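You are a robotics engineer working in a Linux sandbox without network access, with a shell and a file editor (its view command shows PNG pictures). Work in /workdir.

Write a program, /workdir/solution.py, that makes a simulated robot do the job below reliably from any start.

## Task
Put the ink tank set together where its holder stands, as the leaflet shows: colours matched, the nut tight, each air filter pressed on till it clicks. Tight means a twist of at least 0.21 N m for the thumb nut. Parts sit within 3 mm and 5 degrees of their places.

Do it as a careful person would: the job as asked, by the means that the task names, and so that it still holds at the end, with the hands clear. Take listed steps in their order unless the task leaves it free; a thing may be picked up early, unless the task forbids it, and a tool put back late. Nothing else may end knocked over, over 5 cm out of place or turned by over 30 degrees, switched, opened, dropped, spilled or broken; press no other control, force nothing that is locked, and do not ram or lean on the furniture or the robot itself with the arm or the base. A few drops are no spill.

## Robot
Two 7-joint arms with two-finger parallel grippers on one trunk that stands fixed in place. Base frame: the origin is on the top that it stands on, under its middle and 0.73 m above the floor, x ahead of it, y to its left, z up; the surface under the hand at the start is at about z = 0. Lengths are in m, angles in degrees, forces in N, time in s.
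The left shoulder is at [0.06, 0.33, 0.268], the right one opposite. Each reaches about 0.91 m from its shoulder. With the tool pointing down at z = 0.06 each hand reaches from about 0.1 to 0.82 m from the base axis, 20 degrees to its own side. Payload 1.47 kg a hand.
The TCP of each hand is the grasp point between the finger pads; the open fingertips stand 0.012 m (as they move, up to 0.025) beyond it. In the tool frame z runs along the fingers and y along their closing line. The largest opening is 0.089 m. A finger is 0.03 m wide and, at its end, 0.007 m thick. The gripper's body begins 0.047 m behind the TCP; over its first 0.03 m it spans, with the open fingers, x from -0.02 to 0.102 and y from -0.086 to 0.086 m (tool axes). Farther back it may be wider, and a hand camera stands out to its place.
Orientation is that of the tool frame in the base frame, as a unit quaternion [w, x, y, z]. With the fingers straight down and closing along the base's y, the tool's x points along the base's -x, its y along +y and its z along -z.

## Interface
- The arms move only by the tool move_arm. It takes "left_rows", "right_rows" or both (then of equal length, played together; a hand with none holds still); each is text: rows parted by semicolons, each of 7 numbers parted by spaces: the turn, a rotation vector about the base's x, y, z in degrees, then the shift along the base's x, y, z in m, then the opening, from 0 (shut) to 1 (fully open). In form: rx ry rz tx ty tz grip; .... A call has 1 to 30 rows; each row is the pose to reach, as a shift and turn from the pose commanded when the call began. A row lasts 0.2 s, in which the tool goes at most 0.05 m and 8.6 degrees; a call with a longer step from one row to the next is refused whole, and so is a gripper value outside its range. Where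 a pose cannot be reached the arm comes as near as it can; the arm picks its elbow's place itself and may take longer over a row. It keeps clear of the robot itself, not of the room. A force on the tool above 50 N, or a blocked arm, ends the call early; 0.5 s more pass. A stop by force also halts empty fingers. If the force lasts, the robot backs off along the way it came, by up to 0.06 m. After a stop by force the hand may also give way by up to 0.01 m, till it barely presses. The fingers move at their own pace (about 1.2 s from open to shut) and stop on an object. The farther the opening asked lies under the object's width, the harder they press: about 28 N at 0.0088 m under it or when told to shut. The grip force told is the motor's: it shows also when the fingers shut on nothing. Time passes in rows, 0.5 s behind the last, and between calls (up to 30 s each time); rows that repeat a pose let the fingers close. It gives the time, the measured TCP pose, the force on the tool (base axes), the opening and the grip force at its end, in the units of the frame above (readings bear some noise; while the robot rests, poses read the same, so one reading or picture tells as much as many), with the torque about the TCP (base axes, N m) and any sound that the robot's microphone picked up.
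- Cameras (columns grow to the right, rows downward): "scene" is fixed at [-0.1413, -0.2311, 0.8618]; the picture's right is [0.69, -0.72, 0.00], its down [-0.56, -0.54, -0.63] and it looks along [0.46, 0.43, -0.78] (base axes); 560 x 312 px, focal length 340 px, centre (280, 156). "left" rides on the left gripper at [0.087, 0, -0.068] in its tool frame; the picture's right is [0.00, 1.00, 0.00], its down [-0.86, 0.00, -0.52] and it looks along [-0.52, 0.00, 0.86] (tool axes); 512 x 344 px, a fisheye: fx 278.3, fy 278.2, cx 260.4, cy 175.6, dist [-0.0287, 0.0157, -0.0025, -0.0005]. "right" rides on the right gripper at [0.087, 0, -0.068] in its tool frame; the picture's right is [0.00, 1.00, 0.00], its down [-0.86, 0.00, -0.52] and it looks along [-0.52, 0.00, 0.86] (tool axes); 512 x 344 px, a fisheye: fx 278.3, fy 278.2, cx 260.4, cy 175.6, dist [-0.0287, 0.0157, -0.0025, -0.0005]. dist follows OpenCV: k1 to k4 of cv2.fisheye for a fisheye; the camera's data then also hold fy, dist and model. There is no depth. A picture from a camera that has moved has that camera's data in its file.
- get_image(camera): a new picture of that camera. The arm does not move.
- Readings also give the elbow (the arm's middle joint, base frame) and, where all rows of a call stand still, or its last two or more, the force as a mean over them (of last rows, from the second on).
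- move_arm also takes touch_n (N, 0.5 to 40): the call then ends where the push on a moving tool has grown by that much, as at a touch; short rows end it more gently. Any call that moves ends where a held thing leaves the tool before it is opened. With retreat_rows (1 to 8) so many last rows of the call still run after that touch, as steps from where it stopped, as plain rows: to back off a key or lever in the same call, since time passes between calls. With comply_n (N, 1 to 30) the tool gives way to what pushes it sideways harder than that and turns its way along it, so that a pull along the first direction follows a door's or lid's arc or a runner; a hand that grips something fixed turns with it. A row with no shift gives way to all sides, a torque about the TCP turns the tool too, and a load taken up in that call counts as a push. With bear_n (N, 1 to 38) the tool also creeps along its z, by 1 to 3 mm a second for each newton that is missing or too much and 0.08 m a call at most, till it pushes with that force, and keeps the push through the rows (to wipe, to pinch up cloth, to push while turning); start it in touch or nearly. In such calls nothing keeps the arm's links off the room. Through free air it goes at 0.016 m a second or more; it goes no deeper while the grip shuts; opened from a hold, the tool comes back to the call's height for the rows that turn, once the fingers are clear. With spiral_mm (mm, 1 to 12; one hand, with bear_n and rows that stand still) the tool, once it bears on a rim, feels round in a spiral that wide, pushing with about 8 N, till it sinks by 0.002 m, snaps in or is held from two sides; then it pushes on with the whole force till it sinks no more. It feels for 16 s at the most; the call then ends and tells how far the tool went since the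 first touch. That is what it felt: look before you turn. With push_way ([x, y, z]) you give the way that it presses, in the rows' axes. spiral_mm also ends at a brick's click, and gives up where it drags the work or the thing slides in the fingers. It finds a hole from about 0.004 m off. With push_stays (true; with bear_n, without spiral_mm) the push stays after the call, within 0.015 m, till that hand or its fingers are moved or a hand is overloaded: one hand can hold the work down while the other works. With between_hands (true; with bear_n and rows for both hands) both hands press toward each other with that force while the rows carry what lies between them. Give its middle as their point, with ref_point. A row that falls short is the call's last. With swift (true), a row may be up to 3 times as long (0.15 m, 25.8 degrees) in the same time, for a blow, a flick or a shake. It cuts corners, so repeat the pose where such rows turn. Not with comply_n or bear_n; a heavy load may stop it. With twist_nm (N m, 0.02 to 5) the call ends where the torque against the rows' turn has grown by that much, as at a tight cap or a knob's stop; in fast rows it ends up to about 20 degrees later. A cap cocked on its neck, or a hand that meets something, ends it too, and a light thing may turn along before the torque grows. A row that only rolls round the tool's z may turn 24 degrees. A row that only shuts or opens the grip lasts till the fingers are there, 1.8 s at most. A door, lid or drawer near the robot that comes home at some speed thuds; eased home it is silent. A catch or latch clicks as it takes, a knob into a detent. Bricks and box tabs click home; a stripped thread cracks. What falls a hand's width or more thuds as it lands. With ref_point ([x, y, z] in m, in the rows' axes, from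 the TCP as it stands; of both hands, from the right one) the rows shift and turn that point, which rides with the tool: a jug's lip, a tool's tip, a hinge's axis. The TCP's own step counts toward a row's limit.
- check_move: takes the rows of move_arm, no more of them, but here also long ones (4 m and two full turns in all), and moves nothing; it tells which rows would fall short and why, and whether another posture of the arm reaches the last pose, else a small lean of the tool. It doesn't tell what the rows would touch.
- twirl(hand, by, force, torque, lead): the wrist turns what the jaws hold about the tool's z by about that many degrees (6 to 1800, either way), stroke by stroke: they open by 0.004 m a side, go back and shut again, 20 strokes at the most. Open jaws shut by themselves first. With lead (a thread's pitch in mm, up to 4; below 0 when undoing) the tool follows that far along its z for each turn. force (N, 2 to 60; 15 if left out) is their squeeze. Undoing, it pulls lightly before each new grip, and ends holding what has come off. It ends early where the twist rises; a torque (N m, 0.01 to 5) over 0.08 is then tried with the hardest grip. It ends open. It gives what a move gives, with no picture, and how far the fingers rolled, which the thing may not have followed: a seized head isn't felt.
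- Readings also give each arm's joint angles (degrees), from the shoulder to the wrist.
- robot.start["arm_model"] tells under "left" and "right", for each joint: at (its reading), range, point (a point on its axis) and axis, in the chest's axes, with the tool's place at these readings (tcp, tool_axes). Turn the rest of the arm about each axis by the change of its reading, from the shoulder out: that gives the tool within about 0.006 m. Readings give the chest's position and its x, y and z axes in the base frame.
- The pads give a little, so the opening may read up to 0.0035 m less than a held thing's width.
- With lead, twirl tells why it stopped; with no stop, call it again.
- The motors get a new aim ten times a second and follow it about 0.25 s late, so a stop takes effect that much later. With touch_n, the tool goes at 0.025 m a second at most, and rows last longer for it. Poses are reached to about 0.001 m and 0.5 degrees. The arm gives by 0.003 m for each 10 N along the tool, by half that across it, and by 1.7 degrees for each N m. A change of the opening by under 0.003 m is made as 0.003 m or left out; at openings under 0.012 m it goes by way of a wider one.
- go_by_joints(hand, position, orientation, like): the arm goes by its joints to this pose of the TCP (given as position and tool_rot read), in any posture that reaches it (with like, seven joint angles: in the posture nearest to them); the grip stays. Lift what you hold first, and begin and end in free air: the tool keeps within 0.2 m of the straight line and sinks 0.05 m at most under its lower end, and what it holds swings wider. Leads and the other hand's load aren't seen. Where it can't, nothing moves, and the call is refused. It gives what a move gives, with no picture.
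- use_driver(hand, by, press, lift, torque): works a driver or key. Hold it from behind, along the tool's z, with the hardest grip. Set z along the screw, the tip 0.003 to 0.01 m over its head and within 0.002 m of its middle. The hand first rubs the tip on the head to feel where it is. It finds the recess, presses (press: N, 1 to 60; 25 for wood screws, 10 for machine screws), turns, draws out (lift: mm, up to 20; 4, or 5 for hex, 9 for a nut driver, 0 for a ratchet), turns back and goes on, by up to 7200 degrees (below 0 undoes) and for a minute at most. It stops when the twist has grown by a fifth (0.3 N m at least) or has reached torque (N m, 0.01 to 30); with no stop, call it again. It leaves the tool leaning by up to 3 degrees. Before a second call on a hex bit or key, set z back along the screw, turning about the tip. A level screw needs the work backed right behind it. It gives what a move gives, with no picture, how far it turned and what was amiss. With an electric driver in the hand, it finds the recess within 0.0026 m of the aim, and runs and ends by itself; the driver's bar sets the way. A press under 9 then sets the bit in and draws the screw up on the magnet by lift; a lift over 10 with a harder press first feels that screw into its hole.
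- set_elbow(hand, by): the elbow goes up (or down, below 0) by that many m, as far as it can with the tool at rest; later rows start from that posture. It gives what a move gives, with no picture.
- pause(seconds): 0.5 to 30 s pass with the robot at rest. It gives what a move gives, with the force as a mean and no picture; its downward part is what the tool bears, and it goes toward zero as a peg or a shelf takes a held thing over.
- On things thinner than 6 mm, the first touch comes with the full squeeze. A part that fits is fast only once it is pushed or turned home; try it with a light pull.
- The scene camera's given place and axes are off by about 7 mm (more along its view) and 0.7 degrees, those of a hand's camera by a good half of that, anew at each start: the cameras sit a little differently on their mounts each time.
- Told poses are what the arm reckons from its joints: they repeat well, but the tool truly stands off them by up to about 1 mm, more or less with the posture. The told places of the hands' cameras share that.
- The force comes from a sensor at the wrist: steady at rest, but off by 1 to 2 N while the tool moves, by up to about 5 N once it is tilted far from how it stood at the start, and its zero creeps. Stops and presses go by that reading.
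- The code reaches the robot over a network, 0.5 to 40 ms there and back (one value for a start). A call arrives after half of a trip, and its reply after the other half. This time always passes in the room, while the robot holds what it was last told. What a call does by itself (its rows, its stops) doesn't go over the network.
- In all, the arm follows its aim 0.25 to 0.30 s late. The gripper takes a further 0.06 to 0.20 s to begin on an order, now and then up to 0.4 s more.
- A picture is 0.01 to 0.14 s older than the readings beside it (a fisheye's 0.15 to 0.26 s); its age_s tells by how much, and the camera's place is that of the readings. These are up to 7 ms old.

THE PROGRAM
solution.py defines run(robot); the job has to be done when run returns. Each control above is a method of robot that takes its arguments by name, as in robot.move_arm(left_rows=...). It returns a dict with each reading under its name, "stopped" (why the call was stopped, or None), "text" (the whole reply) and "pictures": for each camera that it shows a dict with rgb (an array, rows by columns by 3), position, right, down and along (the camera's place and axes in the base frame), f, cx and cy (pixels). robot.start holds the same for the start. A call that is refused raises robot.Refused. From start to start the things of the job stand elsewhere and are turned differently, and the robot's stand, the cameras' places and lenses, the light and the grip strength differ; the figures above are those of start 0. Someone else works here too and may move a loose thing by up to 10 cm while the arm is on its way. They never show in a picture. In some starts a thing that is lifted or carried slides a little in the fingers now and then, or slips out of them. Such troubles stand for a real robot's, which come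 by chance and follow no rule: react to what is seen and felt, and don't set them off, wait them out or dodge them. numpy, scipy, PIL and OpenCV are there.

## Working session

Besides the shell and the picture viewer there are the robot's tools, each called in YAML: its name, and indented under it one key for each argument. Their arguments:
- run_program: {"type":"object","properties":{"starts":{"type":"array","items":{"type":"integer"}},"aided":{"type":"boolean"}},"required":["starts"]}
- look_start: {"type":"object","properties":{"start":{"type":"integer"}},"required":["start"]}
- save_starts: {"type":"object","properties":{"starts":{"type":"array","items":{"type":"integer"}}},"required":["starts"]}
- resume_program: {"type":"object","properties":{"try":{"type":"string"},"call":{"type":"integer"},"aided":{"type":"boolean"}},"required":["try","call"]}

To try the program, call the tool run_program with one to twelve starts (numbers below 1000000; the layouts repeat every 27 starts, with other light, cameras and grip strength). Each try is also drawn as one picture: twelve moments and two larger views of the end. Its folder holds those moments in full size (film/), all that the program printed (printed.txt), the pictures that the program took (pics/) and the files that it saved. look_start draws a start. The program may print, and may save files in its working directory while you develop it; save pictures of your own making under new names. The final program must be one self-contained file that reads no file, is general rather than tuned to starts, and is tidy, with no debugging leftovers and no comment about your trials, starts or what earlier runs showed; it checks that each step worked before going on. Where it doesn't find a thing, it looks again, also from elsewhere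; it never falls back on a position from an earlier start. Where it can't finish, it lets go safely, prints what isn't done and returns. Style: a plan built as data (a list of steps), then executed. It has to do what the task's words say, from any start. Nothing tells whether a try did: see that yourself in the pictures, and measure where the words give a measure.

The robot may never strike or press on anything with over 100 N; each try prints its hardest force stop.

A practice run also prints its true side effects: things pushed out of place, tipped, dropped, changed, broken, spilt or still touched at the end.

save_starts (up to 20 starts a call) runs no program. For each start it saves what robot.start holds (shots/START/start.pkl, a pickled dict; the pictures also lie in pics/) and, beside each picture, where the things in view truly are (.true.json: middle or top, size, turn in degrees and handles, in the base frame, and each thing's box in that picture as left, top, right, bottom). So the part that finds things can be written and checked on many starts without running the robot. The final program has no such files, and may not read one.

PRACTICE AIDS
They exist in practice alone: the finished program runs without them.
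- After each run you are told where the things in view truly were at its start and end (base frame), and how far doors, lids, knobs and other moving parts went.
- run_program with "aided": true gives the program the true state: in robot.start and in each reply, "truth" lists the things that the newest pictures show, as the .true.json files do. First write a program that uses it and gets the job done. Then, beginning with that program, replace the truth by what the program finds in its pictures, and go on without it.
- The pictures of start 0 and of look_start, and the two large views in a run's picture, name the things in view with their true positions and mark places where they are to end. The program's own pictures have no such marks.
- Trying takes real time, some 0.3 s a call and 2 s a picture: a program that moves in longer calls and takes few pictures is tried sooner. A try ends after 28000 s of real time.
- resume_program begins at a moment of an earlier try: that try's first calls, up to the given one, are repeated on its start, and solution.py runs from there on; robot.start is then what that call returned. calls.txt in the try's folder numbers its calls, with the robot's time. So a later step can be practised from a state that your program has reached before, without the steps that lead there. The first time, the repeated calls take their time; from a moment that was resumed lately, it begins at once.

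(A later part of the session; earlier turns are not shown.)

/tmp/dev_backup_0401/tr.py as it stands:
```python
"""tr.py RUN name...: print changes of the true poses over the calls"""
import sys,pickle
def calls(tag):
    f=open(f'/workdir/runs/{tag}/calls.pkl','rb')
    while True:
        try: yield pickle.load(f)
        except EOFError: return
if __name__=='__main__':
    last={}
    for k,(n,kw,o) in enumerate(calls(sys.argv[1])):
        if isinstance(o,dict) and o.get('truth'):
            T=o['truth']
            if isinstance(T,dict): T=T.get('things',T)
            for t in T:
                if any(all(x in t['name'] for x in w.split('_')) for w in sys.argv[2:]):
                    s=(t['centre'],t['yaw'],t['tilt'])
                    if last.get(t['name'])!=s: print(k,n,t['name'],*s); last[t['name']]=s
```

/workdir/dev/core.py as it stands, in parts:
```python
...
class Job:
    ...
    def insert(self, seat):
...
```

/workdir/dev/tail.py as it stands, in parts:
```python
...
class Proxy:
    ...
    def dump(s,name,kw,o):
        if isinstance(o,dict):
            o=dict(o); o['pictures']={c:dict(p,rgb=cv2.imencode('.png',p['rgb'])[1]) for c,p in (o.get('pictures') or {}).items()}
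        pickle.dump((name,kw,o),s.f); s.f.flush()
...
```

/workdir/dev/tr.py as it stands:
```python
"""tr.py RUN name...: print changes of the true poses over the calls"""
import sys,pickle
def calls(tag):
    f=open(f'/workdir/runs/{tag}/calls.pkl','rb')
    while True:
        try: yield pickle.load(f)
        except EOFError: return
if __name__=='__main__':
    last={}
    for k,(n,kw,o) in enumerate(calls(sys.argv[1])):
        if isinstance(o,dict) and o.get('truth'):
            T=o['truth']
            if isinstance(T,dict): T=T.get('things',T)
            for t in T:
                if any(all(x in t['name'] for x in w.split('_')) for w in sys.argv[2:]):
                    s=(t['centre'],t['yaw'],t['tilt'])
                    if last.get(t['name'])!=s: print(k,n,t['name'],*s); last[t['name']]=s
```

run_program:
  starts: [61,64,66,75,79,80,58,60,67,69]
  aided: true

```text
start 61: the program ran to its end; ended at 1045 s after 716 calls; force stops 0; side effects: tank bar was dropped, not set down; tank magenta was dropped, not set down; tank yellow was dropped, not set down; picture: runs/017_start61/film.png
truly, at the start (base frame, m): cyan ink tank middle [0.354, 0.089, 0.059], turned -177.0 degrees; magenta ink tank middle [0.261, 0.573, 0.05], turned -121.0 degrees; yellow ink tank middle [0.345, 0.425, 0.059], turned 166.0 degrees; black ink tank middle [0.186, 0.492, 0.059], turned -180.0 degrees; clamp bar middle [0.232, -0.065, 0.026], turned -90.0 degrees; cyan air filter middle [0.277, -0.17, 0.02], turned -144.0 degrees; magenta air filter middle [0.336, 0.164, 0.02], turned -107.0 degrees; yellow air filter middle [0.133, -0.062, 0.01], turned 106.0 degrees; black air filter middle [0.357, -0.118, 0.02], turned -101.0 degrees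; thumb nut middle [0.175, 0.013, 0.014], turned -19.0 degrees; leaflet middle [0.642, 0.165, 0.133], turned -90.0 degrees; tank holder middle [0.262, 0.175, 0.064], turned -90.0 degrees; blue project board middle [0.355, 0.175, 0.011], turned -90.0 degrees
truly, at the end (base frame, m): cyan ink tank middle [0.269, 0.253, 0.067], turned -90.0 degrees; magenta ink tank middle [0.27, 0.211, 0.067], turned -90.0 degrees; yellow ink tank middle [0.27, 0.139, 0.067], turned -90.0 degrees; black ink tank middle [0.271, 0.097, 0.067], turned -90.0 degrees; clamp bar middle [0.274, 0.052, 0.024], turned -162.0 degrees; cyan air filter middle [0.277, -0.17, 0.02], turned -144.0 degrees; magenta air filter middle [0.336, 0.164, 0.02], turned -107.0 degrees; yellow air filter middle [0.133, -0.062, 0.01], turned 106.0 degrees; black air filter middle [0.357, -0.118, 0.02], turned -101.0 degrees; thumb nut middle [0.157, 0.067, 0.014], turned 21.0 degrees; box of coloured card middle [-0.005, -0.63, 0.039], turned 180.0 degrees
put the cyan tank into its pocket: the cyan tank slipped out of the fingers
put the magenta tank into its pocket: the magenta tank slipped out of the fingers
put the yellow tank into its pocket: the yellow tank slipped out of the fingers
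put the yellow tank into its pocket: the yellow tank slipped out of the fingers
put the yellow tank into its pocket: the yellow tank slipped out of the fingers
put the black tank into its pocket: the black tank slipped out of the fingers
put the black tank into its pocket: the hand met something on its way to the black tank
put the black tank into its pocket: the black tank slipped out of the fingers
lay the clamp bar over the tanks: the clamp bar slipped out of the fingers
lay the clamp bar over the tanks: no hand gets at the clamp bar
lay the clamp bar over the tanks: no hand gets at the clamp bar
lay the clamp bar over the tanks: no hand gets at the clamp bar
lay the clamp bar over the tanks: no hand gets at the clamp bar
lay the clamp bar over the tanks: no hand gets at the clamp bar
lay the clamp bar over the tanks: no hand gets at the clamp bar
lay the clamp bar over the tanks: no hand gets at the clamp bar
lay the clamp bar over the tanks: no hand gets at the clamp bar
lay the clamp bar over the tanks: no hand gets at the clamp bar
Not done: lay the clamp bar over the tanks; put the thumb nut on the stud; tighten the thumb nut; put the cyan filter on its tank; press the cyan filter till it clicks; put the magenta filter on its tank; press the magenta filter till it clicks; put the yellow filter on its tank; press the yellow filter till it clicks; put the black filter on its tank; press the black filter till it clicks; check the finished set

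start 64: the program ran to its end; ended at 1107 s after 730 calls; force stops 0; side effects: tank cyan was dropped, not set down; tank magenta was dropped, not set down; tank black was dropped, not set down; tank yellow was dropped, not set down; picture: runs/017_start64/film.png
truly, at the start (base frame, m): cyan ink tank middle [0.334, 0.035, 0.059], turned 83.0 degrees; magenta ink tank middle [0.191, 0.536, 0.059], turned -114.0 degrees; yellow ink tank middle [0.413, 0.513, 0.059], turned 76.0 degrees; black ink tank middle [0.229, 0.41, 0.059], turned -104.0 degrees; clamp bar middle [0.232, -0.065, 0.026], turned -90.0 degrees; cyan air filter middle [0.275, -0.162, 0.02], turned -173.0 degrees; magenta air filter middle [0.407, 0.055, 0.02], turned -178.0 degrees; yellow air filter middle [0.174, -0.07, 0.011], turned 14.0 degrees; black air filter middle [0.422, -0.066, 0.02], turned 166.0 degrees; thumb nut middle [0.102, 0.123, 0.014], turned 7.0 degrees; leaflet middle [0.635, 0.175, 0.133], turned -90.0 degrees; blue project board middle [0.355, 0.175, 0.011], turned -90.0 degrees; tank holder middle [0.262, 0.175, 0.064], turned -90.0 degrees
truly, at the end (base frame, m): cyan ink tank middle [0.253, 0.235, 0.067], turned -87.0 degrees; magenta ink tank middle [0.257, 0.192, 0.067], turned -86.0 degrees; yellow ink tank middle [0.261, 0.121, 0.067], turned -86.0 degrees; black ink tank middle [0.264, 0.078, 0.067], turned -87.0 degrees; clamp bar middle [0.28, 0.154, 0.059], turned -168.0 degrees; cyan air filter middle [0.275, -0.162, 0.02], turned -173.0 degrees; magenta air filter middle [0.407, 0.055, 0.02], turned -178.0 degrees; yellow air filter middle [0.174, -0.07, 0.011], turned 14.0 degrees; black air filter middle [0.422, -0.066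, 0.02], turned 166.0 degrees; thumb nut middle [0.102, 0.123, 0.014], turned 7.0 degrees; box of coloured card middle [-0.005, -0.63, 0.039], turned -180.0 degrees
put the cyan tank into its pocket: the cyan tank slipped out of the fingers
put the cyan tank into its pocket: the holder is no longer where it was
put the magenta tank into its pocket: the magenta tank slipped out of the fingers
put the yellow tank into its pocket: the yellow tank slipped out of the fingers
put the yellow tank into its pocket: the black tank is no longer where it was
put the black tank into its pocket: the black tank slipped out of the fingers
lay the clamp bar over the tanks: the clamp bar slipped out of the fingers
lay the clamp bar over the tanks: no hand gets at the clamp bar
lay the clamp bar over the tanks: no hand gets at the clamp bar
lay the clamp bar over the tanks: no hand gets at the clamp bar
lay the clamp bar over the tanks: no hand gets at the clamp bar
lay the clamp bar over the tanks: no hand gets at the clamp bar
lay the clamp bar over the tanks: no hand gets at the clamp bar
lay the clamp bar over the tanks: no hand gets at the clamp bar
lay the clamp bar over the tanks: no hand gets at the clamp bar
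lay the clamp bar over the tanks: no hand gets at the clamp bar
Not done: lay the clamp bar over the tanks; put the thumb nut on the stud; tighten the thumb nut; put the cyan filter on its tank; press the cyan filter till it clicks; put the magenta filter on its tank; press the magenta filter till it clicks; put the yellow filter on its tank; press the yellow filter till it clicks; put the black filter on its tank; press the black filter till it clicks; check the finished set

start 66: the program ran to its end; ended at 1524 s after 1046 calls; force stops 0; side effects: tank magenta was dropped, not set down; tank cyan was dropped, not set down; tank black was dropped, not set down; picture: runs/017_start66/film.png
truly, at the start (base frame, m): cyan ink tank middle [0.378, 0.16, 0.059], turned 33.0 degrees; magenta ink tank middle [0.251, 0.522, 0.059], turned -44.0 degrees; yellow ink tank middle [0.397, 0.492, 0.059], turned 153.0 degrees; black ink tank middle [0.214, 0.376, 0.059], turned 84.0 degrees; clamp bar middle [0.232, -0.065, 0.026], turned -90.0 degrees; cyan air filter middle [0.096, -0.11, 0.011], turned -95.0 degrees; magenta air filter middle [0.375, 0.047, 0.02], turned 132.0 degrees; yellow air filter middle [0.274, -0.065, 0.02], turned -78.0 degrees; black air filter middle [0.4, -0.06, 0.02], turned -47.0 degrees; thumb nut middle [0.171, -0.005, 0.014], turned -140.0 degrees; leaflet middle [0.635, 0.175, 0.133], turned -90.0 degrees; blue project board middle [0.355, 0.175, 0.011], turned -90.0 degrees; tank holder middle [0.262, 0.175, 0.064], turned -90.0 degrees
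truly, at the end (base frame, m): cyan ink tank middle [0.271, 0.252, 0.067], turned -90.0 degrees; magenta ink tank middle [0.27, 0.211, 0.067], turned -90.0 degrees; yellow ink tank middle [0.27, 0.139, 0.067], turned -90.0 degrees; black ink tank middle [0.27, 0.096, 0.067], turned -90.0 degrees; clamp bar middle [0.26, 0.174, 0.102], turned 90.0 degrees; cyan air filter middle [0.096, -0.11, 0.011], turned -95.0 degrees; magenta air filter middle [0.375, 0.047, 0.02], turned 132.0 degrees; yellow air filter middle [0.274, -0.065, 0.02], turned -78.0 degrees; black air filter middle [0.4, -0.06, 0.02], turned -47.0 degrees; thumb nut middle [0.349, 0.169, 0.023], turned -106.0 degrees; box of coloured card middle [-0.005, -0.63, 0.039], turned 180.0 degrees
put the cyan tank into its pocket: the cyan tank slipped out of the fingers
put the cyan tank into its pocket: the cyan tank slipped out of the fingers
put the cyan tank into its pocket: the cyan tank slipped out of the fingers
put the cyan tank into its pocket: the cyan tank slipped out of the fingers
put the magenta tank into its pocket: the magenta tank slipped out of the fingers
put the magenta tank into its pocket: the magenta tank slipped out of the fingers
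put the magenta tank into its pocket: the magenta tank slipped out of the fingers
put the yellow tank into its pocket: the yellow tank slipped out of the fingers
put the black tank into its pocket: the black tank slipped out of the fingers
lay the clamp bar over the tanks: the clamp bar slipped out of the fingers
put the thumb nut on the stud: the fingers didn't shut on the thumb nut
put the thumb nut on the stud: the hand met something on its way to the thumb nut
put the thumb nut on the stud: the thumb nut slipped out of the fingers
put the thumb nut on the stud: the thumb nut is no longer where it was
put the thumb nut on the stud: the thumb nut is no longer where it was
put the thumb nut on the stud: the thumb nut is no longer where it was
put the thumb nut on the stud: the thumb nut is no longer where it was
put the thumb nut on the stud: the thumb nut is no longer where it was
put the thumb nut on the stud: the thumb nut is no longer where it was
put the thumb nut on the stud: the thumb nut is no longer where it was
Not done: put the thumb nut on the stud; tighten the thumb nut; put the cyan filter on its tank; press the cyan filter till it clicks; put the magenta filter on its tank; press the magenta filter till it clicks; put the yellow filter on its tank; press the yellow filter till it clicks; put the black filter on its tank; press the black filter till it clicks; check the finished set

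start 75: the program ran to its end; ended at 2154 s after 1363 calls; force stops 0; side effects: tank magenta was dropped, not set down; tank black was dropped, not set down; tank cyan was dropped, not set down; picture: runs/017_start75/film.png
truly, at the start (base frame, m): cyan ink tank middle [0.403, 0.225, 0.059], turned -48.0 degrees; magenta ink tank middle [0.19, 0.417, 0.059], turned -55.0 degrees; yellow ink tank middle [0.429, 0.501, 0.059], turned 110.0 degrees; black ink tank middle [0.273, 0.488, 0.059], turned -52.0 degrees; clamp bar middle [0.232, -0.065, 0.026], turned -90.0 degrees; cyan air filter middle [0.296, -0.188, 0.02], turned -78.0 degrees; magenta air filter middle [0.427, -0.027, 0.02], turned 162.0 degrees; yellow air filter middle [0.273, 0.033, 0.02], turned 94.0 degrees; black air filter middle [0.385, -0.061, 0.02], turned 52.0 degrees; thumb nut middle [0.119, -0.087, 0.014], turned -24.0 degrees; tank holder middle [0.262, 0.175, 0.064], turned -90.0 degrees; blue project board middle [0.355, 0.175, 0.011], turned -90.0 degrees; leaflet middle [0.64, 0.183, 0.133], turned -89.0 degrees
truly, at the end (base frame, m): cyan ink tank middle [0.271, 0.253, 0.067], turned -90.0 degrees; magenta ink tank middle [0.27, 0.211, 0.067], turned -90.0 degrees; yellow ink tank middle [0.271, 0.139, 0.067], turned -90.0 degrees; black ink tank middle [0.27, 0.096, 0.067], turned -90.0 degrees; clamp bar middle [0.259, 0.174, 0.102], turned 90.0 degrees; cyan air filter middle [0.26, 0.253, 0.12], turned 26.0 degrees; magenta air filter middle [0.26, 0.211, 0.12], turned 80.0 degrees; yellow air filter middle [0.26, 0.139, 0.12], turned 122.0 degrees; black air filter middle [0.26, 0.096, 0.12], turned -27.0 degrees; thumb nut middle [0.26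, 0.175, 0.121], turned -92.0 degrees; box of coloured card middle [-0.005, -0.63, 0.039], turned 180.0 degrees
put the cyan tank into its pocket: the cyan tank slipped out of the fingers
put the magenta tank into its pocket: the magenta tank slipped out of the fingers
put the yellow tank into its pocket: the yellow tank slipped out of the fingers
put the black tank into its pocket: the black tank slipped out of the fingers
put the black tank into its pocket: the black tank slipped out of the fingers
lay the clamp bar over the tanks: the clamp bar slipped out of the fingers
put the thumb nut on the stud: the thumb nut slipped out of the fingers
put the thumb nut on the stud: the left arm has no free way
put the cyan filter on its tank: the cyan filter slipped out of the fingers
put the magenta filter on its tank: the magenta filter slipped out of the fingers
put the yellow filter on its tank: the yellow filter slipped out of the fingers
put the black filter on its tank: the black filter slipped out of the fingers
put the black filter on its tank: the black filter slipped out of the fingers
put the black filter on its tank: the black filter slipped out of the fingers
The set is put together.

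start 79: the program ran to its end; ended at 1395 s after 938 calls; force stops 0; side effects: tank cyan was dropped, not set down; tank yellow was dropped, not set down; tank magenta was dropped, not set down; tank bar was dropped, not set down; picture: runs/017_start79/film.png
truly, at the start (base frame, m): cyan ink tank middle [0.442, 0.286, 0.059], turned -77.0 degrees; magenta ink tank middle [0.281, 0.509, 0.059], turned 174.0 degrees; yellow ink tank middle [0.387, 0.524, 0.059], turned -147.0 degrees; black ink tank middle [0.204, 0.374, 0.059], turned 95.0 degrees; clamp bar middle [0.232, -0.065, 0.026], turned -90.0 degrees; cyan air filter middle [0.286, -0.159, 0.02], turned 79.0 degrees; magenta air filter middle [0.381, 0.012, 0.02], turned 81.0 degrees; yellow air filter middle [0.305, -0.055, 0.02], turned 180.0 degrees; black air filter middle [0.45, -0.053, 0.02], turned 37.0 degrees; thumb nut middle [0.133, 0.188, 0.014], turned 67.0 degrees; leaflet middle [0.635, 0.175, 0.133], turned -90.0 degrees; blue project board middle [0.355, 0.175, 0.011], turned -90.0 degrees; tank holder middle [0.262, 0.175, 0.064], turned -90.0 degrees
truly, at the end (base frame, m): cyan ink tank middle [0.27, 0.253, 0.067], turned -90.0 degrees; magenta ink tank middle [0.271, 0.21, 0.067], turned -90.0 degrees; yellow ink tank middle [0.269, 0.14, 0.067], turned -90.0 degrees; black ink tank middle [0.27, 0.096, 0.067], turned -90.0 degrees; clamp bar middle [0.163, 0.14, 0.005], turned -88.0 degrees; cyan air filter middle [0.286, -0.159, 0.02], turned 79.0 degrees; magenta air filter middle [0.381, 0.012, 0.02], turned 81.0 degrees; yellow air filter middle [0.305, -0.055, 0.02], turned 180.0 degrees; black air filter middle [0.45, -0.053, 0.02], turned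 37.0 degrees; thumb nut middle [0.133, 0.188, 0.014], turned 67.0 degrees; box of coloured card middle [-0.005, -0.63, 0.039], turned -180.0 degrees
put the cyan tank into its pocket: the cyan tank slipped out of the fingers
put the magenta tank into its pocket: the magenta tank slipped out of the fingers
put the magenta tank into its pocket: the magenta tank slipped out of the fingers
put the yellow tank into its pocket: the yellow tank slipped out of the fingers
put the black tank into its pocket: the black tank slipped out of the fingers
put the black tank into its pocket: the black tank slipped out of the fingers
put the black tank into its pocket: the black tank slipped out of the fingers
lay the clamp bar over the tanks: the clamp bar slipped out of the fingers
lay the clamp bar over the tanks: no hand gets at the clamp bar
lay the clamp bar over the tanks: no hand gets at the clamp bar
lay the clamp bar over the tanks: no hand gets at the clamp bar
lay the clamp bar over the tanks: no hand gets at the clamp bar
lay the clamp bar over the tanks: no hand gets at the clamp bar
lay the clamp bar over the tanks: no hand gets at the clamp bar
lay the clamp bar over the tanks: no hand gets at the clamp bar
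lay the clamp bar over the tanks: no hand gets at the clamp bar
lay the clamp bar over the tanks: no hand gets at the clamp bar
Not done: lay the clamp bar over the tanks; put the thumb nut on the stud; tighten the thumb nut; put the cyan filter on its tank; press the cyan filter till it clicks; put the magenta filter on its tank; press the magenta filter till it clicks; put the yellow filter on its tank; press the yellow filter till it clicks; put the black filter on its tank; press the black filter till it clicks; check the finished set

start 80: the program ran to its end; ended at 825 s after 533 calls; force stops 0; side effects: none; picture: runs/017_start80/film.png
truly, at the start (base frame, m): cyan ink tank middle [0.451, 0.315, 0.059], turned -122.0 degrees; magenta ink tank middle [0.229, 0.388, 0.059], turned 65.0 degrees; yellow ink tank middle [0.434, 0.419, 0.059], turned -128.0 degrees; black ink tank middle [0.303, 0.542, 0.059], turned 53.0 degrees; clamp bar middle [0.232, -0.065, 0.026], turned -90.0 degrees; cyan air filter middle [0.3, -0.165, 0.02], turned 85.0 degrees; magenta air filter middle [0.387, 0.139, 0.02], turned -52.0 degrees; yellow air filter middle [0.149, 0.19, 0.011], turned -16.0 degrees; black air filter middle [0.423, -0.128, 0.02], turned -161.0 degrees; thumb nut middle [0.187, 0.071, 0.023], turned 178.0 degrees; tank holder middle [0.262, 0.175, 0.064], turned -90.0 degrees; blue project board middle [0.355, 0.175, 0.011], turned -90.0 degrees; leaflet middle [0.635, 0.175, 0.133], turned -90.0 degrees
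truly, at the end (base frame, m): cyan ink tank middle [0.271, 0.253, 0.067], turned -90.0 degrees; magenta ink tank middle [0.271, 0.211, 0.067], turned -90.0 degrees; yellow ink tank middle [0.271, 0.139, 0.067], turned -90.0 degrees; black ink tank middle [0.227, 0.515, 0.026], turned 178.0 degrees; clamp bar middle [0.232, -0.065, 0.026], turned -90.0 degrees; cyan air filter middle [0.3, -0.165, 0.02], turned 85.0 degrees; magenta air filter middle [0.387, 0.139, 0.02], turned -52.0 degrees; yellow air filter middle [0.149, 0.19, 0.011], turned -16.0 degrees; black air filter middle [0.423, -0.128, 0.02], turned -161.0 degrees; thumb nut middle [0.187, 0.071, 0.023], turned 178.0 degrees; box of coloured card middle [-0.005, -0.63, 0.039], turned 180.0 degrees
put the cyan tank into its pocket: the cyan tank slipped out of the fingers
put the magenta tank into its pocket: the magenta tank slipped out of the fingers
put the yellow tank into its pocket: the yellow tank slipped out of the fingers
put the black tank into its pocket: the black tank slipped out of the fingers
put the black tank into its pocket: the left arm fell short
put the black tank into its pocket: the left arm fell short
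put the black tank into its pocket: the left arm fell short
put the black tank into its pocket: the left arm fell short
put the black tank into its pocket: the left arm fell short
put the black tank into its pocket: the left arm fell short
put the black tank into its pocket: the left arm fell short
put the black tank into its pocket: the left arm fell short
put the black tank into its pocket: the left arm fell short
Not done: put the black tank into its pocket; lay the clamp bar over the tanks; put the thumb nut on the stud; tighten the thumb nut; put the cyan filter on its tank; press the cyan filter till it clicks; put the magenta filter on its tank; press the magenta filter till it clicks; put the yellow filter on its tank; press the yellow filter till it clicks; put the black filter on its tank; press the black filter till it clicks; check the finished set

start 58: the program ran to its end; ended at 1190 s after 727 calls; force stops 1, the hardest at 50 N; side effects: tank cyan was dropped, not set down; tank black was dropped, not set down; tank yellow was dropped, not set down; picture: runs/017_start58/film.png
truly, at the start (base frame, m): cyan ink tank middle [0.352, 0.307, 0.059], turned -110.0 degrees; magenta ink tank middle [0.254, 0.487, 0.059], turned -93.0 degrees; yellow ink tank middle [0.429, 0.415, 0.059], turned -137.0 degrees; black ink tank middle [0.324, 0.449, 0.059], turned -69.0 degrees; clamp bar middle [0.232, -0.065, 0.026], turned -90.0 degrees; cyan air filter middle [0.289, -0.209, 0.01], turned 3.0 degrees; magenta air filter middle [0.412, 0.051, 0.02], turned 125.0 degrees; yellow air filter middle [0.31, -0.09, 0.02], turned -33.0 degrees; black air filter middle [0.454, -0.079, 0.02], turned 146.0 degrees; thumb nut middle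 [0.147, 0.023, 0.014], turned 137.0 degrees; leaflet middle [0.642, 0.175, 0.133], turned -89.0 degrees; blue project board middle [0.355, 0.175, 0.011], turned -90.0 degrees; tank holder middle [0.262, 0.175, 0.064], turned -90.0 degrees
truly, at the end (base frame, m): cyan ink tank middle [0.27, 0.254, 0.067], turned -90.0 degrees; magenta ink tank middle [0.329, 0.479, 0.034], turned -77.0 degrees; yellow ink tank middle [0.27, 0.139, 0.067], turned -90.0 degrees; black ink tank middle [0.27, 0.097, 0.067], turned -90.0 degrees; clamp bar middle [0.232, -0.065, 0.026], turned -90.0 degrees; magenta air filter middle [0.412, 0.051, 0.02], turned 125.0 degrees; yellow air filter middle [0.31, -0.09, 0.02], turned -33.0 degrees; black air filter middle [0.454, -0.079, 0.02], turned 146.0 degrees; thumb nut middle [0.147, 0.023, 0.014], turned 137.0 degrees; box of coloured card middle [-0.005, -0.63, 0.039], turned -180.0 degrees
put the cyan tank into its pocket: the cyan tank slipped out of the fingers
put the magenta tank into its pocket: the magenta tank slipped out of the fingers
put the magenta tank into its pocket: the magenta tank can't be taken as it has to go in
put the magenta tank into its pocket: the magenta tank can't be taken as it has to go in
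put the magenta tank into its pocket: the hand met something on its way to the magenta tank
put the magenta tank into its pocket: the magenta tank can't be taken as it has to go in
put the magenta tank into its pocket: no hand gets at the magenta tank
put the magenta tank into its pocket: no hand gets at the magenta tank
put the magenta tank into its pocket: no hand gets at the magenta tank
put the magenta tank into its pocket: no hand gets at the magenta tank
put the magenta tank into its pocket: no hand gets at the magenta tank
put the yellow tank into its pocket: the yellow tank slipped out of the fingers
put the black tank into its pocket: the black tank slipped out of the fingers
put the black tank into its pocket: the black tank slipped out of the fingers
Not done: put the magenta tank into its pocket; lay the clamp bar over the tanks; put the thumb nut on the stud; tighten the thumb nut; put the cyan filter on its tank; press the cyan filter till it clicks; put the magenta filter on its tank; press the magenta filter till it clicks; put the yellow filter on its tank; press the yellow filter till it clicks; put the black filter on its tank; press the black filter till it clicks; check the finished set

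start 60: the program ran to its end; ended at 2410 s after 1534 calls; force stops 0; side effects: tank yellow was dropped, not set down; tank black was dropped, not set down; tank cyan was dropped, not set down; tank bar was dropped, not set down; picture: runs/017_start60/film.png
truly, at the start (base frame, m): cyan ink tank middle [0.419, 0.163, 0.059], turned 0.0 degrees; magenta ink tank middle [0.137, 0.474, 0.05], turned -177.0 degrees; yellow ink tank middle [0.357, 0.438, 0.059], turned -141.0 degrees; black ink tank middle [0.189, 0.366, 0.059], turned 18.0 degrees; clamp bar middle [0.232, -0.065, 0.026], turned -90.0 degrees; cyan air filter middle [0.279, -0.255, 0.01], turned -33.0 degrees; magenta air filter middle [0.406, 0.097, 0.02], turned -28.0 degrees; yellow air filter middle [0.128, 0.094, 0.011], turned 121.0 degrees; black air filter middle [0.363, -0.173, 0.02], turned 147.0 degrees; thumb nut middle [0.119, 0.154, 0.014], turned -71.0 degrees; leaflet middle [0.637, 0.16, 0.133], turned -89.0 degrees; blue project board middle [0.355, 0.175, 0.011], turned -90.0 degrees; tank holder middle [0.262, 0.175, 0.064], turned -90.0 degrees
truly, at the end (base frame, m): cyan ink tank middle [0.271, 0.252, 0.067], turned -90.0 degrees; magenta ink tank middle [0.271, 0.211, 0.067], turned -91.0 degrees; yellow ink tank middle [0.271, 0.139, 0.067], turned -90.0 degrees; black ink tank middle [0.27, 0.096, 0.067], turned -91.0 degrees; clamp bar middle [0.26, 0.174, 0.102], turned 90.0 degrees; cyan air filter middle [0.261, 0.252, 0.12], turned -33.0 degrees; magenta air filter middle [0.261, 0.211, 0.12], turned 28.0 degrees; yellow air filter middle [0.261, 0.139, 0.12], turned 31.0 degrees; black air filter middle [0.26, 0.096, 0.12], turned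 -119.0 degrees; thumb nut middle [0.26, 0.175, 0.121], turned 26.0 degrees; box of coloured card middle [-0.005, -0.63, 0.039], turned 180.0 degrees
put the cyan tank into its pocket: the cyan tank slipped out of the fingers
put the magenta tank into its pocket: the magenta tank slipped out of the fingers
put the magenta tank into its pocket: the magenta tank slipped out of the fingers
put the magenta tank into its pocket: the magenta tank slipped out of the fingers
put the yellow tank into its pocket: the yellow tank slipped out of the fingers
put the yellow tank into its pocket: the yellow tank slipped out of the fingers
put the black tank into its pocket: the black tank slipped out of the fingers
put the black tank into its pocket: the black tank slipped out of the fingers
lay the clamp bar over the tanks: the clamp bar slipped out of the fingers
lay the clamp bar over the tanks: the yellow filter is no longer where it was
put the thumb nut on the stud: the thumb nut slipped out of the fingers
put the thumb nut on the stud: the thumb nut slipped out of the fingers
put the cyan filter on its tank: the cyan filter slipped out of the fingers
put the magenta filter on its tank: the magenta filter slipped out of the fingers
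put the yellow filter on its tank: the yellow filter slipped out of the fingers
put the yellow filter on its tank: the fingers didn't shut on the yellow filter
put the black filter on its tank: the black filter slipped out of the fingers
The set is put together.

start 67: the program ran to its end; ended at 2288 s after 1483 calls; force stops 0; side effects: tank black was dropped, not set down; tank yellow was dropped, not set down; tank magenta was dropped, not set down; tank cyan was dropped, not set down; picture: runs/017_start67/film.png
truly, at the start (base frame, m): cyan ink tank middle [0.427, 0.126, 0.059], turned 59.0 degrees; magenta ink tank middle [0.219, 0.358, 0.059], turned 179.0 degrees; yellow ink tank middle [0.42, 0.489, 0.059], turned -171.0 degrees; black ink tank middle [0.251, 0.516, 0.059], turned -121.0 degrees; clamp bar middle [0.232, -0.065, 0.026], turned -90.0 degrees; cyan air filter middle [0.305, -0.115, 0.02], turned 180.0 degrees; magenta air filter middle [0.341, 0.107, 0.02], turned -135.0 degrees; yellow air filter middle [0.143, -0.036, 0.01], turned 176.0 degrees; black air filter middle [0.426, -0.053, 0.02], turned -72.0 degrees; thumb nut middle [0.11, 0.235, 0.014], turned 82.0 degrees; leaflet middle [0.643, 0.133, 0.133], turned -90.0 degrees; blue project board middle [0.355, 0.175, 0.011], turned -90.0 degrees; tank holder middle [0.262, 0.175, 0.064], turned -90.0 degrees
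truly, at the end (base frame, m): cyan ink tank middle [0.271, 0.253, 0.067], turned -89.0 degrees; magenta ink tank middle [0.271, 0.211, 0.067], turned -90.0 degrees; yellow ink tank middle [0.27, 0.139, 0.067], turned -90.0 degrees; black ink tank middle [0.27, 0.096, 0.067], turned -90.0 degrees; clamp bar middle [0.261, 0.174, 0.102], turned -90.0 degrees; cyan air filter middle [0.26, 0.253, 0.12], turned -179.0 degrees; magenta air filter middle [0.26, 0.211, 0.12], turned 130.0 degrees; yellow air filter middle [0.26, 0.139, 0.12], turned -80.0 degrees; black air filter middle [0.26, 0.096, 0.12], turned -174.0 degrees; thumb nut middle [0.26, 0.175, 0.121], turned 34.0 degrees; box of coloured card middle [-0.005, -0.63, 0.039], turned 180.0 degrees
put the cyan tank into its pocket: the cyan tank slipped out of the fingers
put the magenta tank into its pocket: the magenta tank slipped out of the fingers
put the magenta tank into its pocket: the magenta filter is no longer where it was
put the yellow tank into its pocket: the yellow tank slipped out of the fingers
put the black tank into its pocket: the black tank slipped out of the fingers
lay the clamp bar over the tanks: the clamp bar slipped out of the fingers
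put the thumb nut on the stud: the thumb nut slipped out of the fingers
put the cyan filter on its tank: the cyan filter slipped out of the fingers
put the magenta filter on its tank: the magenta filter slipped out of the fingers
put the yellow filter on its tank: the yellow filter slipped out of the fingers
put the yellow filter on its tank: the fingers didn't shut on the yellow filter
put the yellow filter on its tank: the fingers didn't shut on the yellow filter
put the yellow filter on its tank: the fingers didn't shut on the yellow filter
put the black filter on its tank: the black filter slipped out of the fingers
The set is put together.

start 69: the program ran to its end; ended at 2110 s after 1331 calls; force stops 0; side effects: tank bar was dropped, not set down; tank magenta was dropped, not set down; tank cyan was dropped, not set down; tank black was dropped, not set down; picture: runs/017_start69/film.png
truly, at the start (base frame, m): cyan ink tank middle [0.358, 0.115, 0.059], turned 108.0 degrees; magenta ink tank middle [0.304, 0.518, 0.059], turned -49.0 degrees; yellow ink tank middle [0.448, 0.446, 0.059], turned 123.0 degrees; black ink tank middle [0.168, 0.428, 0.056], turned -56.0 degrees; clamp bar middle [0.232, -0.065, 0.026], turned -90.0 degrees; cyan air filter middle [0.305, -0.115, 0.02], turned 180.0 degrees; magenta air filter middle [0.449, -0.046, 0.02], turned 43.0 degrees; yellow air filter middle [0.108, 0.108, 0.011], turned -91.0 degrees; black air filter middle [0.338, -0.157, 0.02], turned 125.0 degrees; thumb nut middle [0.104, 0.026, 0.014], turned -23.0 degrees; tank holder middle [0.262, 0.175, 0.064], turned -90.0 degrees; blue project board middle [0.355, 0.175, 0.011], turned -90.0 degrees; leaflet middle [0.635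, 0.175, 0.133], turned -90.0 degrees
truly, at the end (base frame, m): cyan ink tank middle [0.27, 0.253, 0.067], turned -90.0 degrees; magenta ink tank middle [0.271, 0.211, 0.067], turned -90.0 degrees; yellow ink tank middle [0.271, 0.139, 0.067], turned -90.0 degrees; black ink tank middle [0.271, 0.097, 0.067], turned -90.0 degrees; clamp bar middle [0.261, 0.175, 0.102], turned 90.0 degrees; cyan air filter middle [0.26, 0.253, 0.12], turned -7.0 degrees; magenta air filter middle [0.261, 0.211, 0.12], turned -107.0 degrees; yellow air filter middle [0.261, 0.139, 0.12], turned 67.0 degrees; black air filter middle [0.261, 0.097, 0.12], turned 15.0 degrees; thumb nut middle [0.26, 0.175, 0.121], turned -124.0 degrees; box of coloured card middle [-0.005, -0.63, 0.039], turned 180.0 degrees
put the cyan tank into its pocket: the cyan tank slipped out of the fingers
put the magenta tank into its pocket: the magenta tank slipped out of the fingers
put the yellow tank into its pocket: the yellow tank slipped out of the fingers
put the black tank into its pocket: the black tank slipped out of the fingers
put the black tank into its pocket: the thumb nut is no longer where it was
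lay the clamp bar over the tanks: the clamp bar slipped out of the fingers
put the thumb nut on the stud: the thumb nut slipped out of the fingers
put the thumb nut on the stud: the fingers didn't shut on the thumb nut
put the cyan filter on its tank: the cyan filter slipped out of the fingers
put the magenta filter on its tank: the magenta filter slipped out of the fingers
put the yellow filter on its tank: the yellow filter slipped out of the fingers
put the black filter on its tank: the black filter slipped out of the fingers
The set is put together.
```

```bash
cd /workdir/dev
f(){ awk -v a=$2 -v b=$3 '$1+0>=a && $1+0<=b' ../runs/017_start$1/log.txt | grep -v -E "route|watch|{'touch" | cut -c1-${4:-165}; }
n=$(grep "DROP black tank" ../runs/017_start80/log.txt | awk '{print $1}'); f 80 $n $((n+60)) 260 | head -24
```

```text
 355   565     . move_arm  [302.7 541.8 165.6] F [0.0, 0.0, -1.1] op 0.0501   
 355   565 DROP black tank here [302.7 541.8 165.6]
 356   566     . move_arm  [302.7 541.8 165.6] F [-0.2, -0.5, 0.2] op 0.0605   
 357   568     . move_arm  [302.7 541.8 165.5] F [0.1, -0.5, 0.1] op 0.0   
 357   568 TROUBLE the black tank slipped out of the fingers
 358   569     . move_arm  [302.7 541.8 165.5] F [-0.3, -0.3, 0.1] op 0.012   
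 359   570     . move_arm  [302.4 541.8 175.3] F [-0.1, -0.2, 0.1] op 0.012   
 368   581   search black tank pic 90 3 views: [275.3 519.6 25.6] tilt 90.0 yaw 94.8 q 0.93 sh 0.77
 377   592   search black tank pic 93 3 views: [275.7 520.2 25.6] tilt 90.0 yaw 95.1 q 0.94 sh 0.83
 386   602   search black tank pic 96 3 views: [275.6 519.9 25.6] tilt 90.0 yaw 94.9 q 0.94 sh 0.82
 386   602   move L merit 9.0 w 0.050 up [0. 0. 1.] tool [230.1 516.0 41.2] tilt 160.0 yaw -175.1 held [-37.6 0.0 30.3]
 388   611     . move_arm  [206.2 514.1 178.5] F [-0.7, -1.0, 0.0] op 0.0616   
 390   612   refine pic 97 r 0.058 d [-0.3 -0.4 -0.0] rot [ 0.   0.  -0.2] share 0.84
 393   614   refine pic 98 r 0.058 d [0.7 -0.8 -0.0] rot [ 0.   0.  -0.4] share 0.72
 394   615     . move_arm  [219.9 514.2 105.7] F [-0.8, -1.0, 0.1] op 0.0616   
 395   616 TROUBLE the left arm fell short
 405   627   search black tank pic 101 3 views: [275.7 520.1 25.6] tilt 90.0 yaw 95.1 q 0.93 sh 0.80
 405   627   move L merit 7.9 w 0.050 up [0. 0. 1.] tool [195.8 513.0 39.3] tilt 130.0 yaw 5.1 held [41.0 -0.0 70.2]
 408   635     . move_arm  [132.6 507.4 174.4] F [-1.9, -1.7, -0.6] op 0.0616   
 410   636   refine pic 102 r 0.058 d [-0.0 -1.7 -0.0] rot [-0.   0.  -0.7] share 0.84
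 411   638     . move_arm  [153.7 508.5 129.7] F [-1.3, -1.7, -0.8] op 0.0616   ["left hand out of reach, approached as far as the arm can: row 3 (row 3: the arm would meet the robot's body; short by 0.01 m and 0.0 degrees)"]
 411   638 TROUBLE the left arm fell short
 412   639     . move_arm  [132.7 505.7 174.7] F [-1.8, -1.7, -0.9] op 0.0616   
```

```bash
cd /workdir/dev; n=$(grep "DROP magenta tank" ../runs/017_start58/log.txt | awk '{print $1}'); awk -v a=$n '$1+0>=a && $1+0<=a+420' ../runs/017_start58/log.txt | grep -E "search|move [LRN]|put down|TROUBLE|DROP|above 50|limit" | cut -c1-150 | head -32; python3 tr.py 017_start58 magenta ink | grep magenta | grep tank | cut -c1-100 | awk 'NR%4==0' | head -12
```

```text
 164   258 DROP magenta tank here [253.8 487.3 182.4]
 166   260 TROUBLE the magenta tank slipped out of the fingers
 176   271   search magenta tank pic 45 3 views: [277.6 488.0 33.7] tilt 90.0 yaw 96.3 q 0.98 sh 0.85
 185   284   search magenta tank pic 48 3 views: [276.8 488.3 33.7] tilt 90.0 yaw 96.0 q 0.98 sh 0.85
 194   295   search magenta tank pic 51 3 views: [276.9 488.3 33.7] tilt 90.0 yaw 96.1 q 0.94 sh 0.84
 194   295   move None
 199   310     . move_arm {'bear_n': 6} [326.9 523.4 83.3] F [0.4, 0.5, 1.4] op 0.0  the force on the tool passed its limit at 50 N (the readings are 
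 209   323   search magenta tank pic 54 3 views: [277.0 487.3 33.7] tilt 90.0 yaw 96.0 q 0.95 sh 0.83
 209   323   move None
 224   351   search magenta tank pic 57 3 views: [277.1 485.4 33.7] tilt 90.0 yaw 96.9 q 0.98 sh 0.85
 224   351   move None
 239   379   search magenta tank pic 60 3 views: [277.1 484.2 33.7] tilt 90.0 yaw 97.4 q 0.97 sh 0.84
 239   379   move None
 254   407   search magenta tank pic 63 3 views: [277.4 483.6 33.7] tilt 90.0 yaw 97.0 q 0.97 sh 0.83
 254   407   move None
 260   424 TROUBLE the magenta tank can't be taken as it has to go in
 270   437   search magenta tank pic 66 3 views: [277.6 482.8 33.7] tilt 90.0 yaw 97.6 q 0.98 sh 0.85
 270   437   move None
 285   466   search magenta tank pic 69 3 views: [277.8 480.5 33.7] tilt 90.0 yaw 98.9 q 0.97 sh 0.85
 285   466   move None
 300   494   search magenta tank pic 72 3 views: [278.2 478.1 33.7] tilt 90.0 yaw 100.8 q 0.99 sh 0.85
 300   494   move None
 315   523   search magenta tank pic 75 3 views: [278.5 475.6 33.7] tilt 90.0 yaw 102.6 q 0.98 sh 0.86
 315   523   move None
 330   551   search magenta tank pic 78 3 views: [278.9 473.4 33.7] tilt 90.0 yaw 103.6 q 0.99 sh 0.88
 330   551   move None
 336   568 TROUBLE the magenta tank can't be taken as it has to go in
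 347   581   search magenta tank pic 81 3 views: [279.3 470.9 33.7] tilt 90.0 yaw 105.3 q 0.99 sh 0.89
 347   581   move L merit 4.9 w 0.034 up [0. 0. 1.] tool [364.2 494.3 49.1] tilt 150.0 yaw 15.4 held [-68.6 -0.0 57.4]
 356   595 TROUBLE the hand met something on its way to the magenta tank
 366   611   search magenta tank pic 86 3 views: [279.2 471.1 33.7] tilt 90.0 yaw 105.2 q 0.99 sh 0.89
 375   622   search magenta tank pic 89 3 views: [279.2 471.1 33.7] tilt 90.0 yaw 105.2 q 0.99 sh 0.89
165 move_arm magenta ink tank [0.327, 0.494, 0.034] -84.0 90
230 move_arm magenta ink tank [0.327, 0.491, 0.034] -82.0 90
260 move_arm magenta ink tank [0.327, 0.489, 0.034] -82.0 90
305 move_arm magenta ink tank [0.325, 0.499, 0.039] -79.0 90
335 move_arm magenta ink tank [0.325, 0.496, 0.039] -76.0 90
396 move_arm magenta ink tank [0.328, 0.482, 0.034] -74.0 90
426 move_arm magenta ink tank [0.329, 0.481, 0.034] -75.0 90
```

```bash
cd /workdir/dev; cat > cl.py <<'E'
"""cl.py RUN a b: the calls a..b with their replies"""
import sys; sys.path.insert(0,'/workdir/dev')
from tr import calls
import re
for k,(n,kw,o) in enumerate(calls(sys.argv[1])):
    if int(sys.argv[2])<=k<=int(sys.argv[3]) and n not in('get_image','pause'):
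        r=kw.get('left_rows','').split(';'); 
        print(k,n,len(r),r[-1],{a:b for a,b in kw.items() if a in('touch_n','bear_n')},o if isinstance(o,str) else (o['left_position'],o['left_ft_force'],o['left_joint angles'],[l[-170:] for l in o['text'].split('\n') if re.search('reach|stopp|creep|crept|push|limit',l)]))
    if k>int(sys.argv[3]): break
E
python3 cl.py 017_start80 391 395 | cut -c1-420; grep -E "fell short|reach" ../runs/017_start80/log.txt | cut -c1-60,100-230 | sed -n 4,12p; python3 cl.py 017_start58 197 200 | cut -c1-520; python3 cl.py 017_start58 213 215 | cut -c1-520
```

```text
391 move_arm 4 -0.04479 -0.05895 -0.32685 0.01148 0.00050 -0.06834 0.69820 {} ([0.217, 0.5142, 0.1095], [-0.8, -0.8, -0.2], [-61.3, -51.1, 1.5, 180.7, 26.9, 41.9, 105.7], [])
394 move_arm 1 -0.14862 0.05029 -0.19377 0.00240 -0.00020 -0.00464 0.69820 {} ([0.2199, 0.5142, 0.1057], [-0.8, -1.0, 0.1], [-60.3, -49.3, 1.5, 180.7, 27.6, 40.0, 105.2], [])
395 move_arm 17 -0.03167 -0.05830 -0.17465 0.01059 0.00053 -0.06448 0.69820 {'touch_n': 5.0} ([0.2209, 0.5137, 0.0971], [-1.0, -1.1, -0.1], [-58.1, -46.7, -0.3, 181.2, 27.3, 36.7, 105.3], ["left hand out of reach, approached as far as the arm can: row 3 (row 3: the arm would meet the robot's body; short by 0.003 m and 0.0 degrees)"])
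 411   638 TROUBLE the left arm fell short
 428   663     . move_arm  [147.5 507.4 130.4] F [-1.6, -1.8reach, approached as far as the arm can: row 4 (row 4: the arm would meet the robot's body; short by 0.016 m and 0.0 degrees)"]
 428   663 TROUBLE the left arm fell short
 445   690     . move_arm  [153.6 507.8 129.6] F [-1.7, -2.0reach, approached as far as the arm can: row 3 (row 3: the arm would meet the robot's body; short by 0.01 m and 0.0 degrees)"]
 445   690 TROUBLE the left arm fell short
 462   715     . move_arm  [148.1 507.8 129.4] F [-1.7, -1.6reach, approached as far as the arm can: row 3 (row 3: the arm would meet the robot's body; short by 0.01 m and 0.0 degrees)"]
 462   715 TROUBLE the left arm fell short
 479   740     . move_arm  [147.9 507.7 129.6] F [-1.9, -1.9reach, approached as far as the arm can: row 3 (row 3: the arm would meet the robot's body; short by 0.01 m and 0.0 degrees)"]
 479   740 TROUBLE the left arm fell short
197 move_arm 4 0.23042 0.11206 -0.11433 -0.00025 -0.00026 -0.06234 0.00000 {} ([0.3263, 0.4995, 0.1124], [0.7, 0.4, 0.5], [-33.1, -19.3, 0.9, 157.4, -0.1, 41.9, 72.9], [])
198 move_arm 9 -0.39108 -0.13321 -0.11433 0.00035 0.00044 -0.03284 0.00000 {'touch_n': 4.0} ([0.3269, 0.5002, 0.0832], [0.4, 0.2, 0.4], [-32.9, -14.2, 0.4, 159.0, 0.4, 35.1, 71.7], ["stopped in row 9 (left hand): the force on the tool changed by as much as was asked; the commanded pose now lies on the row's line, as far along as the tool got"])
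199 move_arm 10 0.00000 0.00000 0.00000 0.00000 0.02500 0.00000 0.00000 {'bear_n': 6} ([0.3269, 0.5234, 0.0833], [0.4, 0.5, 1.4], [-34.4, -11.5, -1.7, 156.5, -0.3, 34.9, 68.8], ['stopped in row 10 (left hand): the force on the tool passed its limit at 50 N (the readings are from after the stop); the commanded pose is now the measured one'])
200 move_arm 5 0.00000 0.00000 0.00000 -0.00038 -0.00001 0.09102 0.00000 {} ([0.3263, 0.5232, 0.1737], [0.4, 0.1, 0.1], [-34.5, -24.1, -1.5, 149.7, -0.6, 54.1, 69.1], [])
213 move_arm 9 -0.37000 -0.29393 0.04634 0.00044 0.00009 -0.03294 0.00000 {'touch_n': 4.0} ([0.3264, 0.4987, 0.0829], [0.2, 0.0, 0.2], [-33.7, -14.4, 1.3, 159.2, 0.8, 35.1, 72.0], ["stopped in row 9 (left hand): the force on the tool changed by as much as was asked; the commanded pose now lies on the row's line, as far along as the tool got"])
214 move_arm 10 0.00000 0.00000 0.00000 0.00000 0.02500 0.00000 0.00000 {'bear_n': 6} ([0.3271, 0.524, 0.0837], [0.2, 0.1, 0.4], [-35.3, -11.6, -0.8, 156.4, 0.0, 35.1, 68.9], [])
215 move_arm 5 0.00000 0.00000 0.00000 -0.00038 -0.00001 0.09062 0.00000 {} ([0.3265, 0.5235, 0.175], [-0.2, 0.2, 0.1], [-35.2, -24.1, -0.8, 149.5, -0.2, 54.3, 69.1], [])
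```

```bash
cd /workdir/dev; n=$(grep "DROP thumb nut" ../runs/017_start66/log.txt | awk '{print $1}'); awk -v a=$n '$1+0>=a && $1+0<=a+100' ../runs/017_start66/log.txt | grep -E "search|move [LRN]|refine|TROUBLE|DROP" | cut -c1-150 | head -12; python3 tr.py 017_start66 nut | tail -1; grep -E "search clamp" ../runs/017_start6[14]/log.txt ../runs/017_start79/log.txt | cut -c8-130 | awk -F: '{a[$1]=$0} END{for(k in a) print a[k]}'; grep -h -B3 "didn't shut on the yellow" ../runs/017_start67/log.txt | cut -c1-110 | grep -E "op |refine" ; grep -E "move L|search yellow f" ../runs/017_start67/log.txt | grep -A9 "search yellow f" | cut -c1-150 | sed -n 5,14p
cat > selfc.py <<'E'
import sys,glob,pickle; sys.path.insert(0,'/workdir/dev')
from tr import calls
out=[]
for d in sorted(glob.glob('/workdir/runs/01[3-9]*')+glob.glob('/workdir/runs/02*')):
    try:
        for k,(n,kw,o) in enumerate(calls(d.split('/')[-1])):
            if isinstance(o,dict) and n in('move_arm','go_by_joints') and 'left_joint angles' in o:
                out.append((d[-11:],k,o['left_joint angles'],o['left_opening'],"meet the robot" in o['text'] and 'left hand out' in o['text']))
    except Exception as e: pass
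pickle.dump(out,open('/tmp/selfc.pkl','wb')); print(len(out),sum(o[4] for o in out))
E
python3 selfc.py
```

```text
 870  1274 DROP thumb nut way [287.1 172.5 190.2]
 872  1276 TROUBLE the thumb nut slipped out of the fingers
 882  1289   search thumb nut pic 217 3 views: [348.8 169.3 9.0] tilt 0.0 yaw 2.0 q 0.95 sh 0.56
 882  1289   refine pic 217 r 0.025 d [1.9 -2.5 3.2] rot [-1.1  0.2  0.6] share 0.05
 891  1304   search thumb nut pic 220 3 views: [348.5 169.2 9.0] tilt 0.0 yaw 2.8 q 0.96 sh 0.62
 900  1316   search thumb nut pic 223 3 views: [348.7 169.0 9.0] tilt 0.0 yaw 2.2 q 0.96 sh 0.58
 900  1316   refine pic 223 r 0.025 d [0.0 -0.2 -0.4] rot [ 0.1  0.8 -2.2] share 0.59
 900  1316   move L merit 10.0 w 0.030 up None tool [349.0 169.0 48.3] tilt 179.2 yaw -14.5 held [0.0 0.0 39.7]
 904  1324   refine pic 224 r 0.025 d [-0.6 0.3 0.0] rot [-0.   0.   1.1] share 0.30
 904  1324 TROUBLE the thumb nut is no longer where it was
 913  1335   search thumb nut pic 227 3 views: [348.7 169.0 9.0] tilt 0.0 yaw -2.8 q 0.97 sh 0.60
 922  1347   search thumb nut pic 230 3 views: [348.5 168.9 9.0] tilt 0.0 yaw -0.0 q 0.97 sh 0.60
872 move_arm thumb nut [0.349, 0.169, 0.023] -106.0 0
/017_start79/log.txt: 937  1390   search clamp bar pic 260 3 views: [538.5 292.0 0.0] tilt 0.0 yaw 0.3 q 0.93 sh 0.55 | [54
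/017_start64/log.txt: 729  1103   search clamp bar pic 198 3 views: [539.6 280.9 -1.7] tilt 0.2 yaw -0.0 q 0.90 sh 0.56 | [
/017_start61/log.txt: 715  1040   search clamp bar pic 191 3 views: [539.3 -32.7 -0.5] tilt 0.7 yaw 0.2 q 0.99 sh 0.40
1124  1777     . move_arm  [385.2 -8.4 92.3] F [-0.1, -0.1, -0.4] op 0.0328   
1125  1781     . move_arm {'touch_n': 5.0} [391.6 23.4 35.5] F [0.4, -0.1, -0.7] op 0.0328   
1126  1782     . move_arm  [391.6 23.3 35.6] F [0.3, -0.3, -0.5] op 0.0252   
1156  1820     . move_arm  [375.0 -4.8 92.8] F [0.5, -0.4, -0.6] op 0.0328   
1157  1824     . move_arm {'touch_n': 5.0} [389.2 24.1 35.8] F [0.4, -0.7, -0.2] op 0.0328   
1158  1826     . move_arm  [389.2 24.1 35.8] F [0.4, -0.4, -0.3] op 0.0244   
1188  1864     . move_arm  [373.2 -4.0 92.0] F [0.3, -0.4, -0.2] op 0.0328   
1189  1868     . move_arm {'touch_n': 5.0} [388.3 24.2 35.3] F [0.1, -0.8, -0.5] op 0.0328   
1190  1869     . move_arm  [388.2 24.0 35.4] F [0.5, -0.7, 0.2] op 0.0239   
 122   199   move L merit 10.0 w 0.050 up None tool [435.7 296.2 83.6] tilt 180.0 yaw 15.3 held [-0.0 -0.0 74.6]
 153   243   move L merit 9.7 w 0.050 up [0. 0. 1.] tool [223.8 358.3 94.6] tilt 160.0 yaw -1.0 held [23.9 0.0 82.4]
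 163   267   move L merit 10.0 w 0.050 up None tool [415.1 276.0 83.6] tilt 180.0 yaw -30.0 held [-0.0 -0.0 74.6]
 181   295   move L merit 10.0 w 0.050 up None tool [414.1 276.6 83.6] tilt 180.0 yaw -30.0 held [-0.0 -0.0 74.6]
 274   435   move L merit 8.0 w 0.050 up [0. 0. 1.] tool [388.9 73.7 37.4] tilt 120.0 yaw 84.2 held [31.0 0.0 77.2]
 305   477   move L merit 9.8 w 0.050 up [0. 0. 1.] tool [389.2 77.9 40.0] tilt 150.0 yaw -95.9 held [-60.6 -0.0 51.6]
--
1042  1659   search yellow filter pic 246 3 views: [141.2 -45.8 10.2] tilt 90.0 yaw 176.5 q 0.93 sh 0.89
1042  1659   move L merit 7.0 w 0.021 up [ 0.     -0.342   0.9397] tool [142.5 -25.0 31.8] tilt 160.0 yaw 86.5 held [-12.2 0.0 27.4]
1055  1677   move L merit 9.3 w 0.021 up None tool [415.1 214.5 41.5] tilt 160.0 yaw 90.0 held [8.0 0.0 28.0]
13454 22
```

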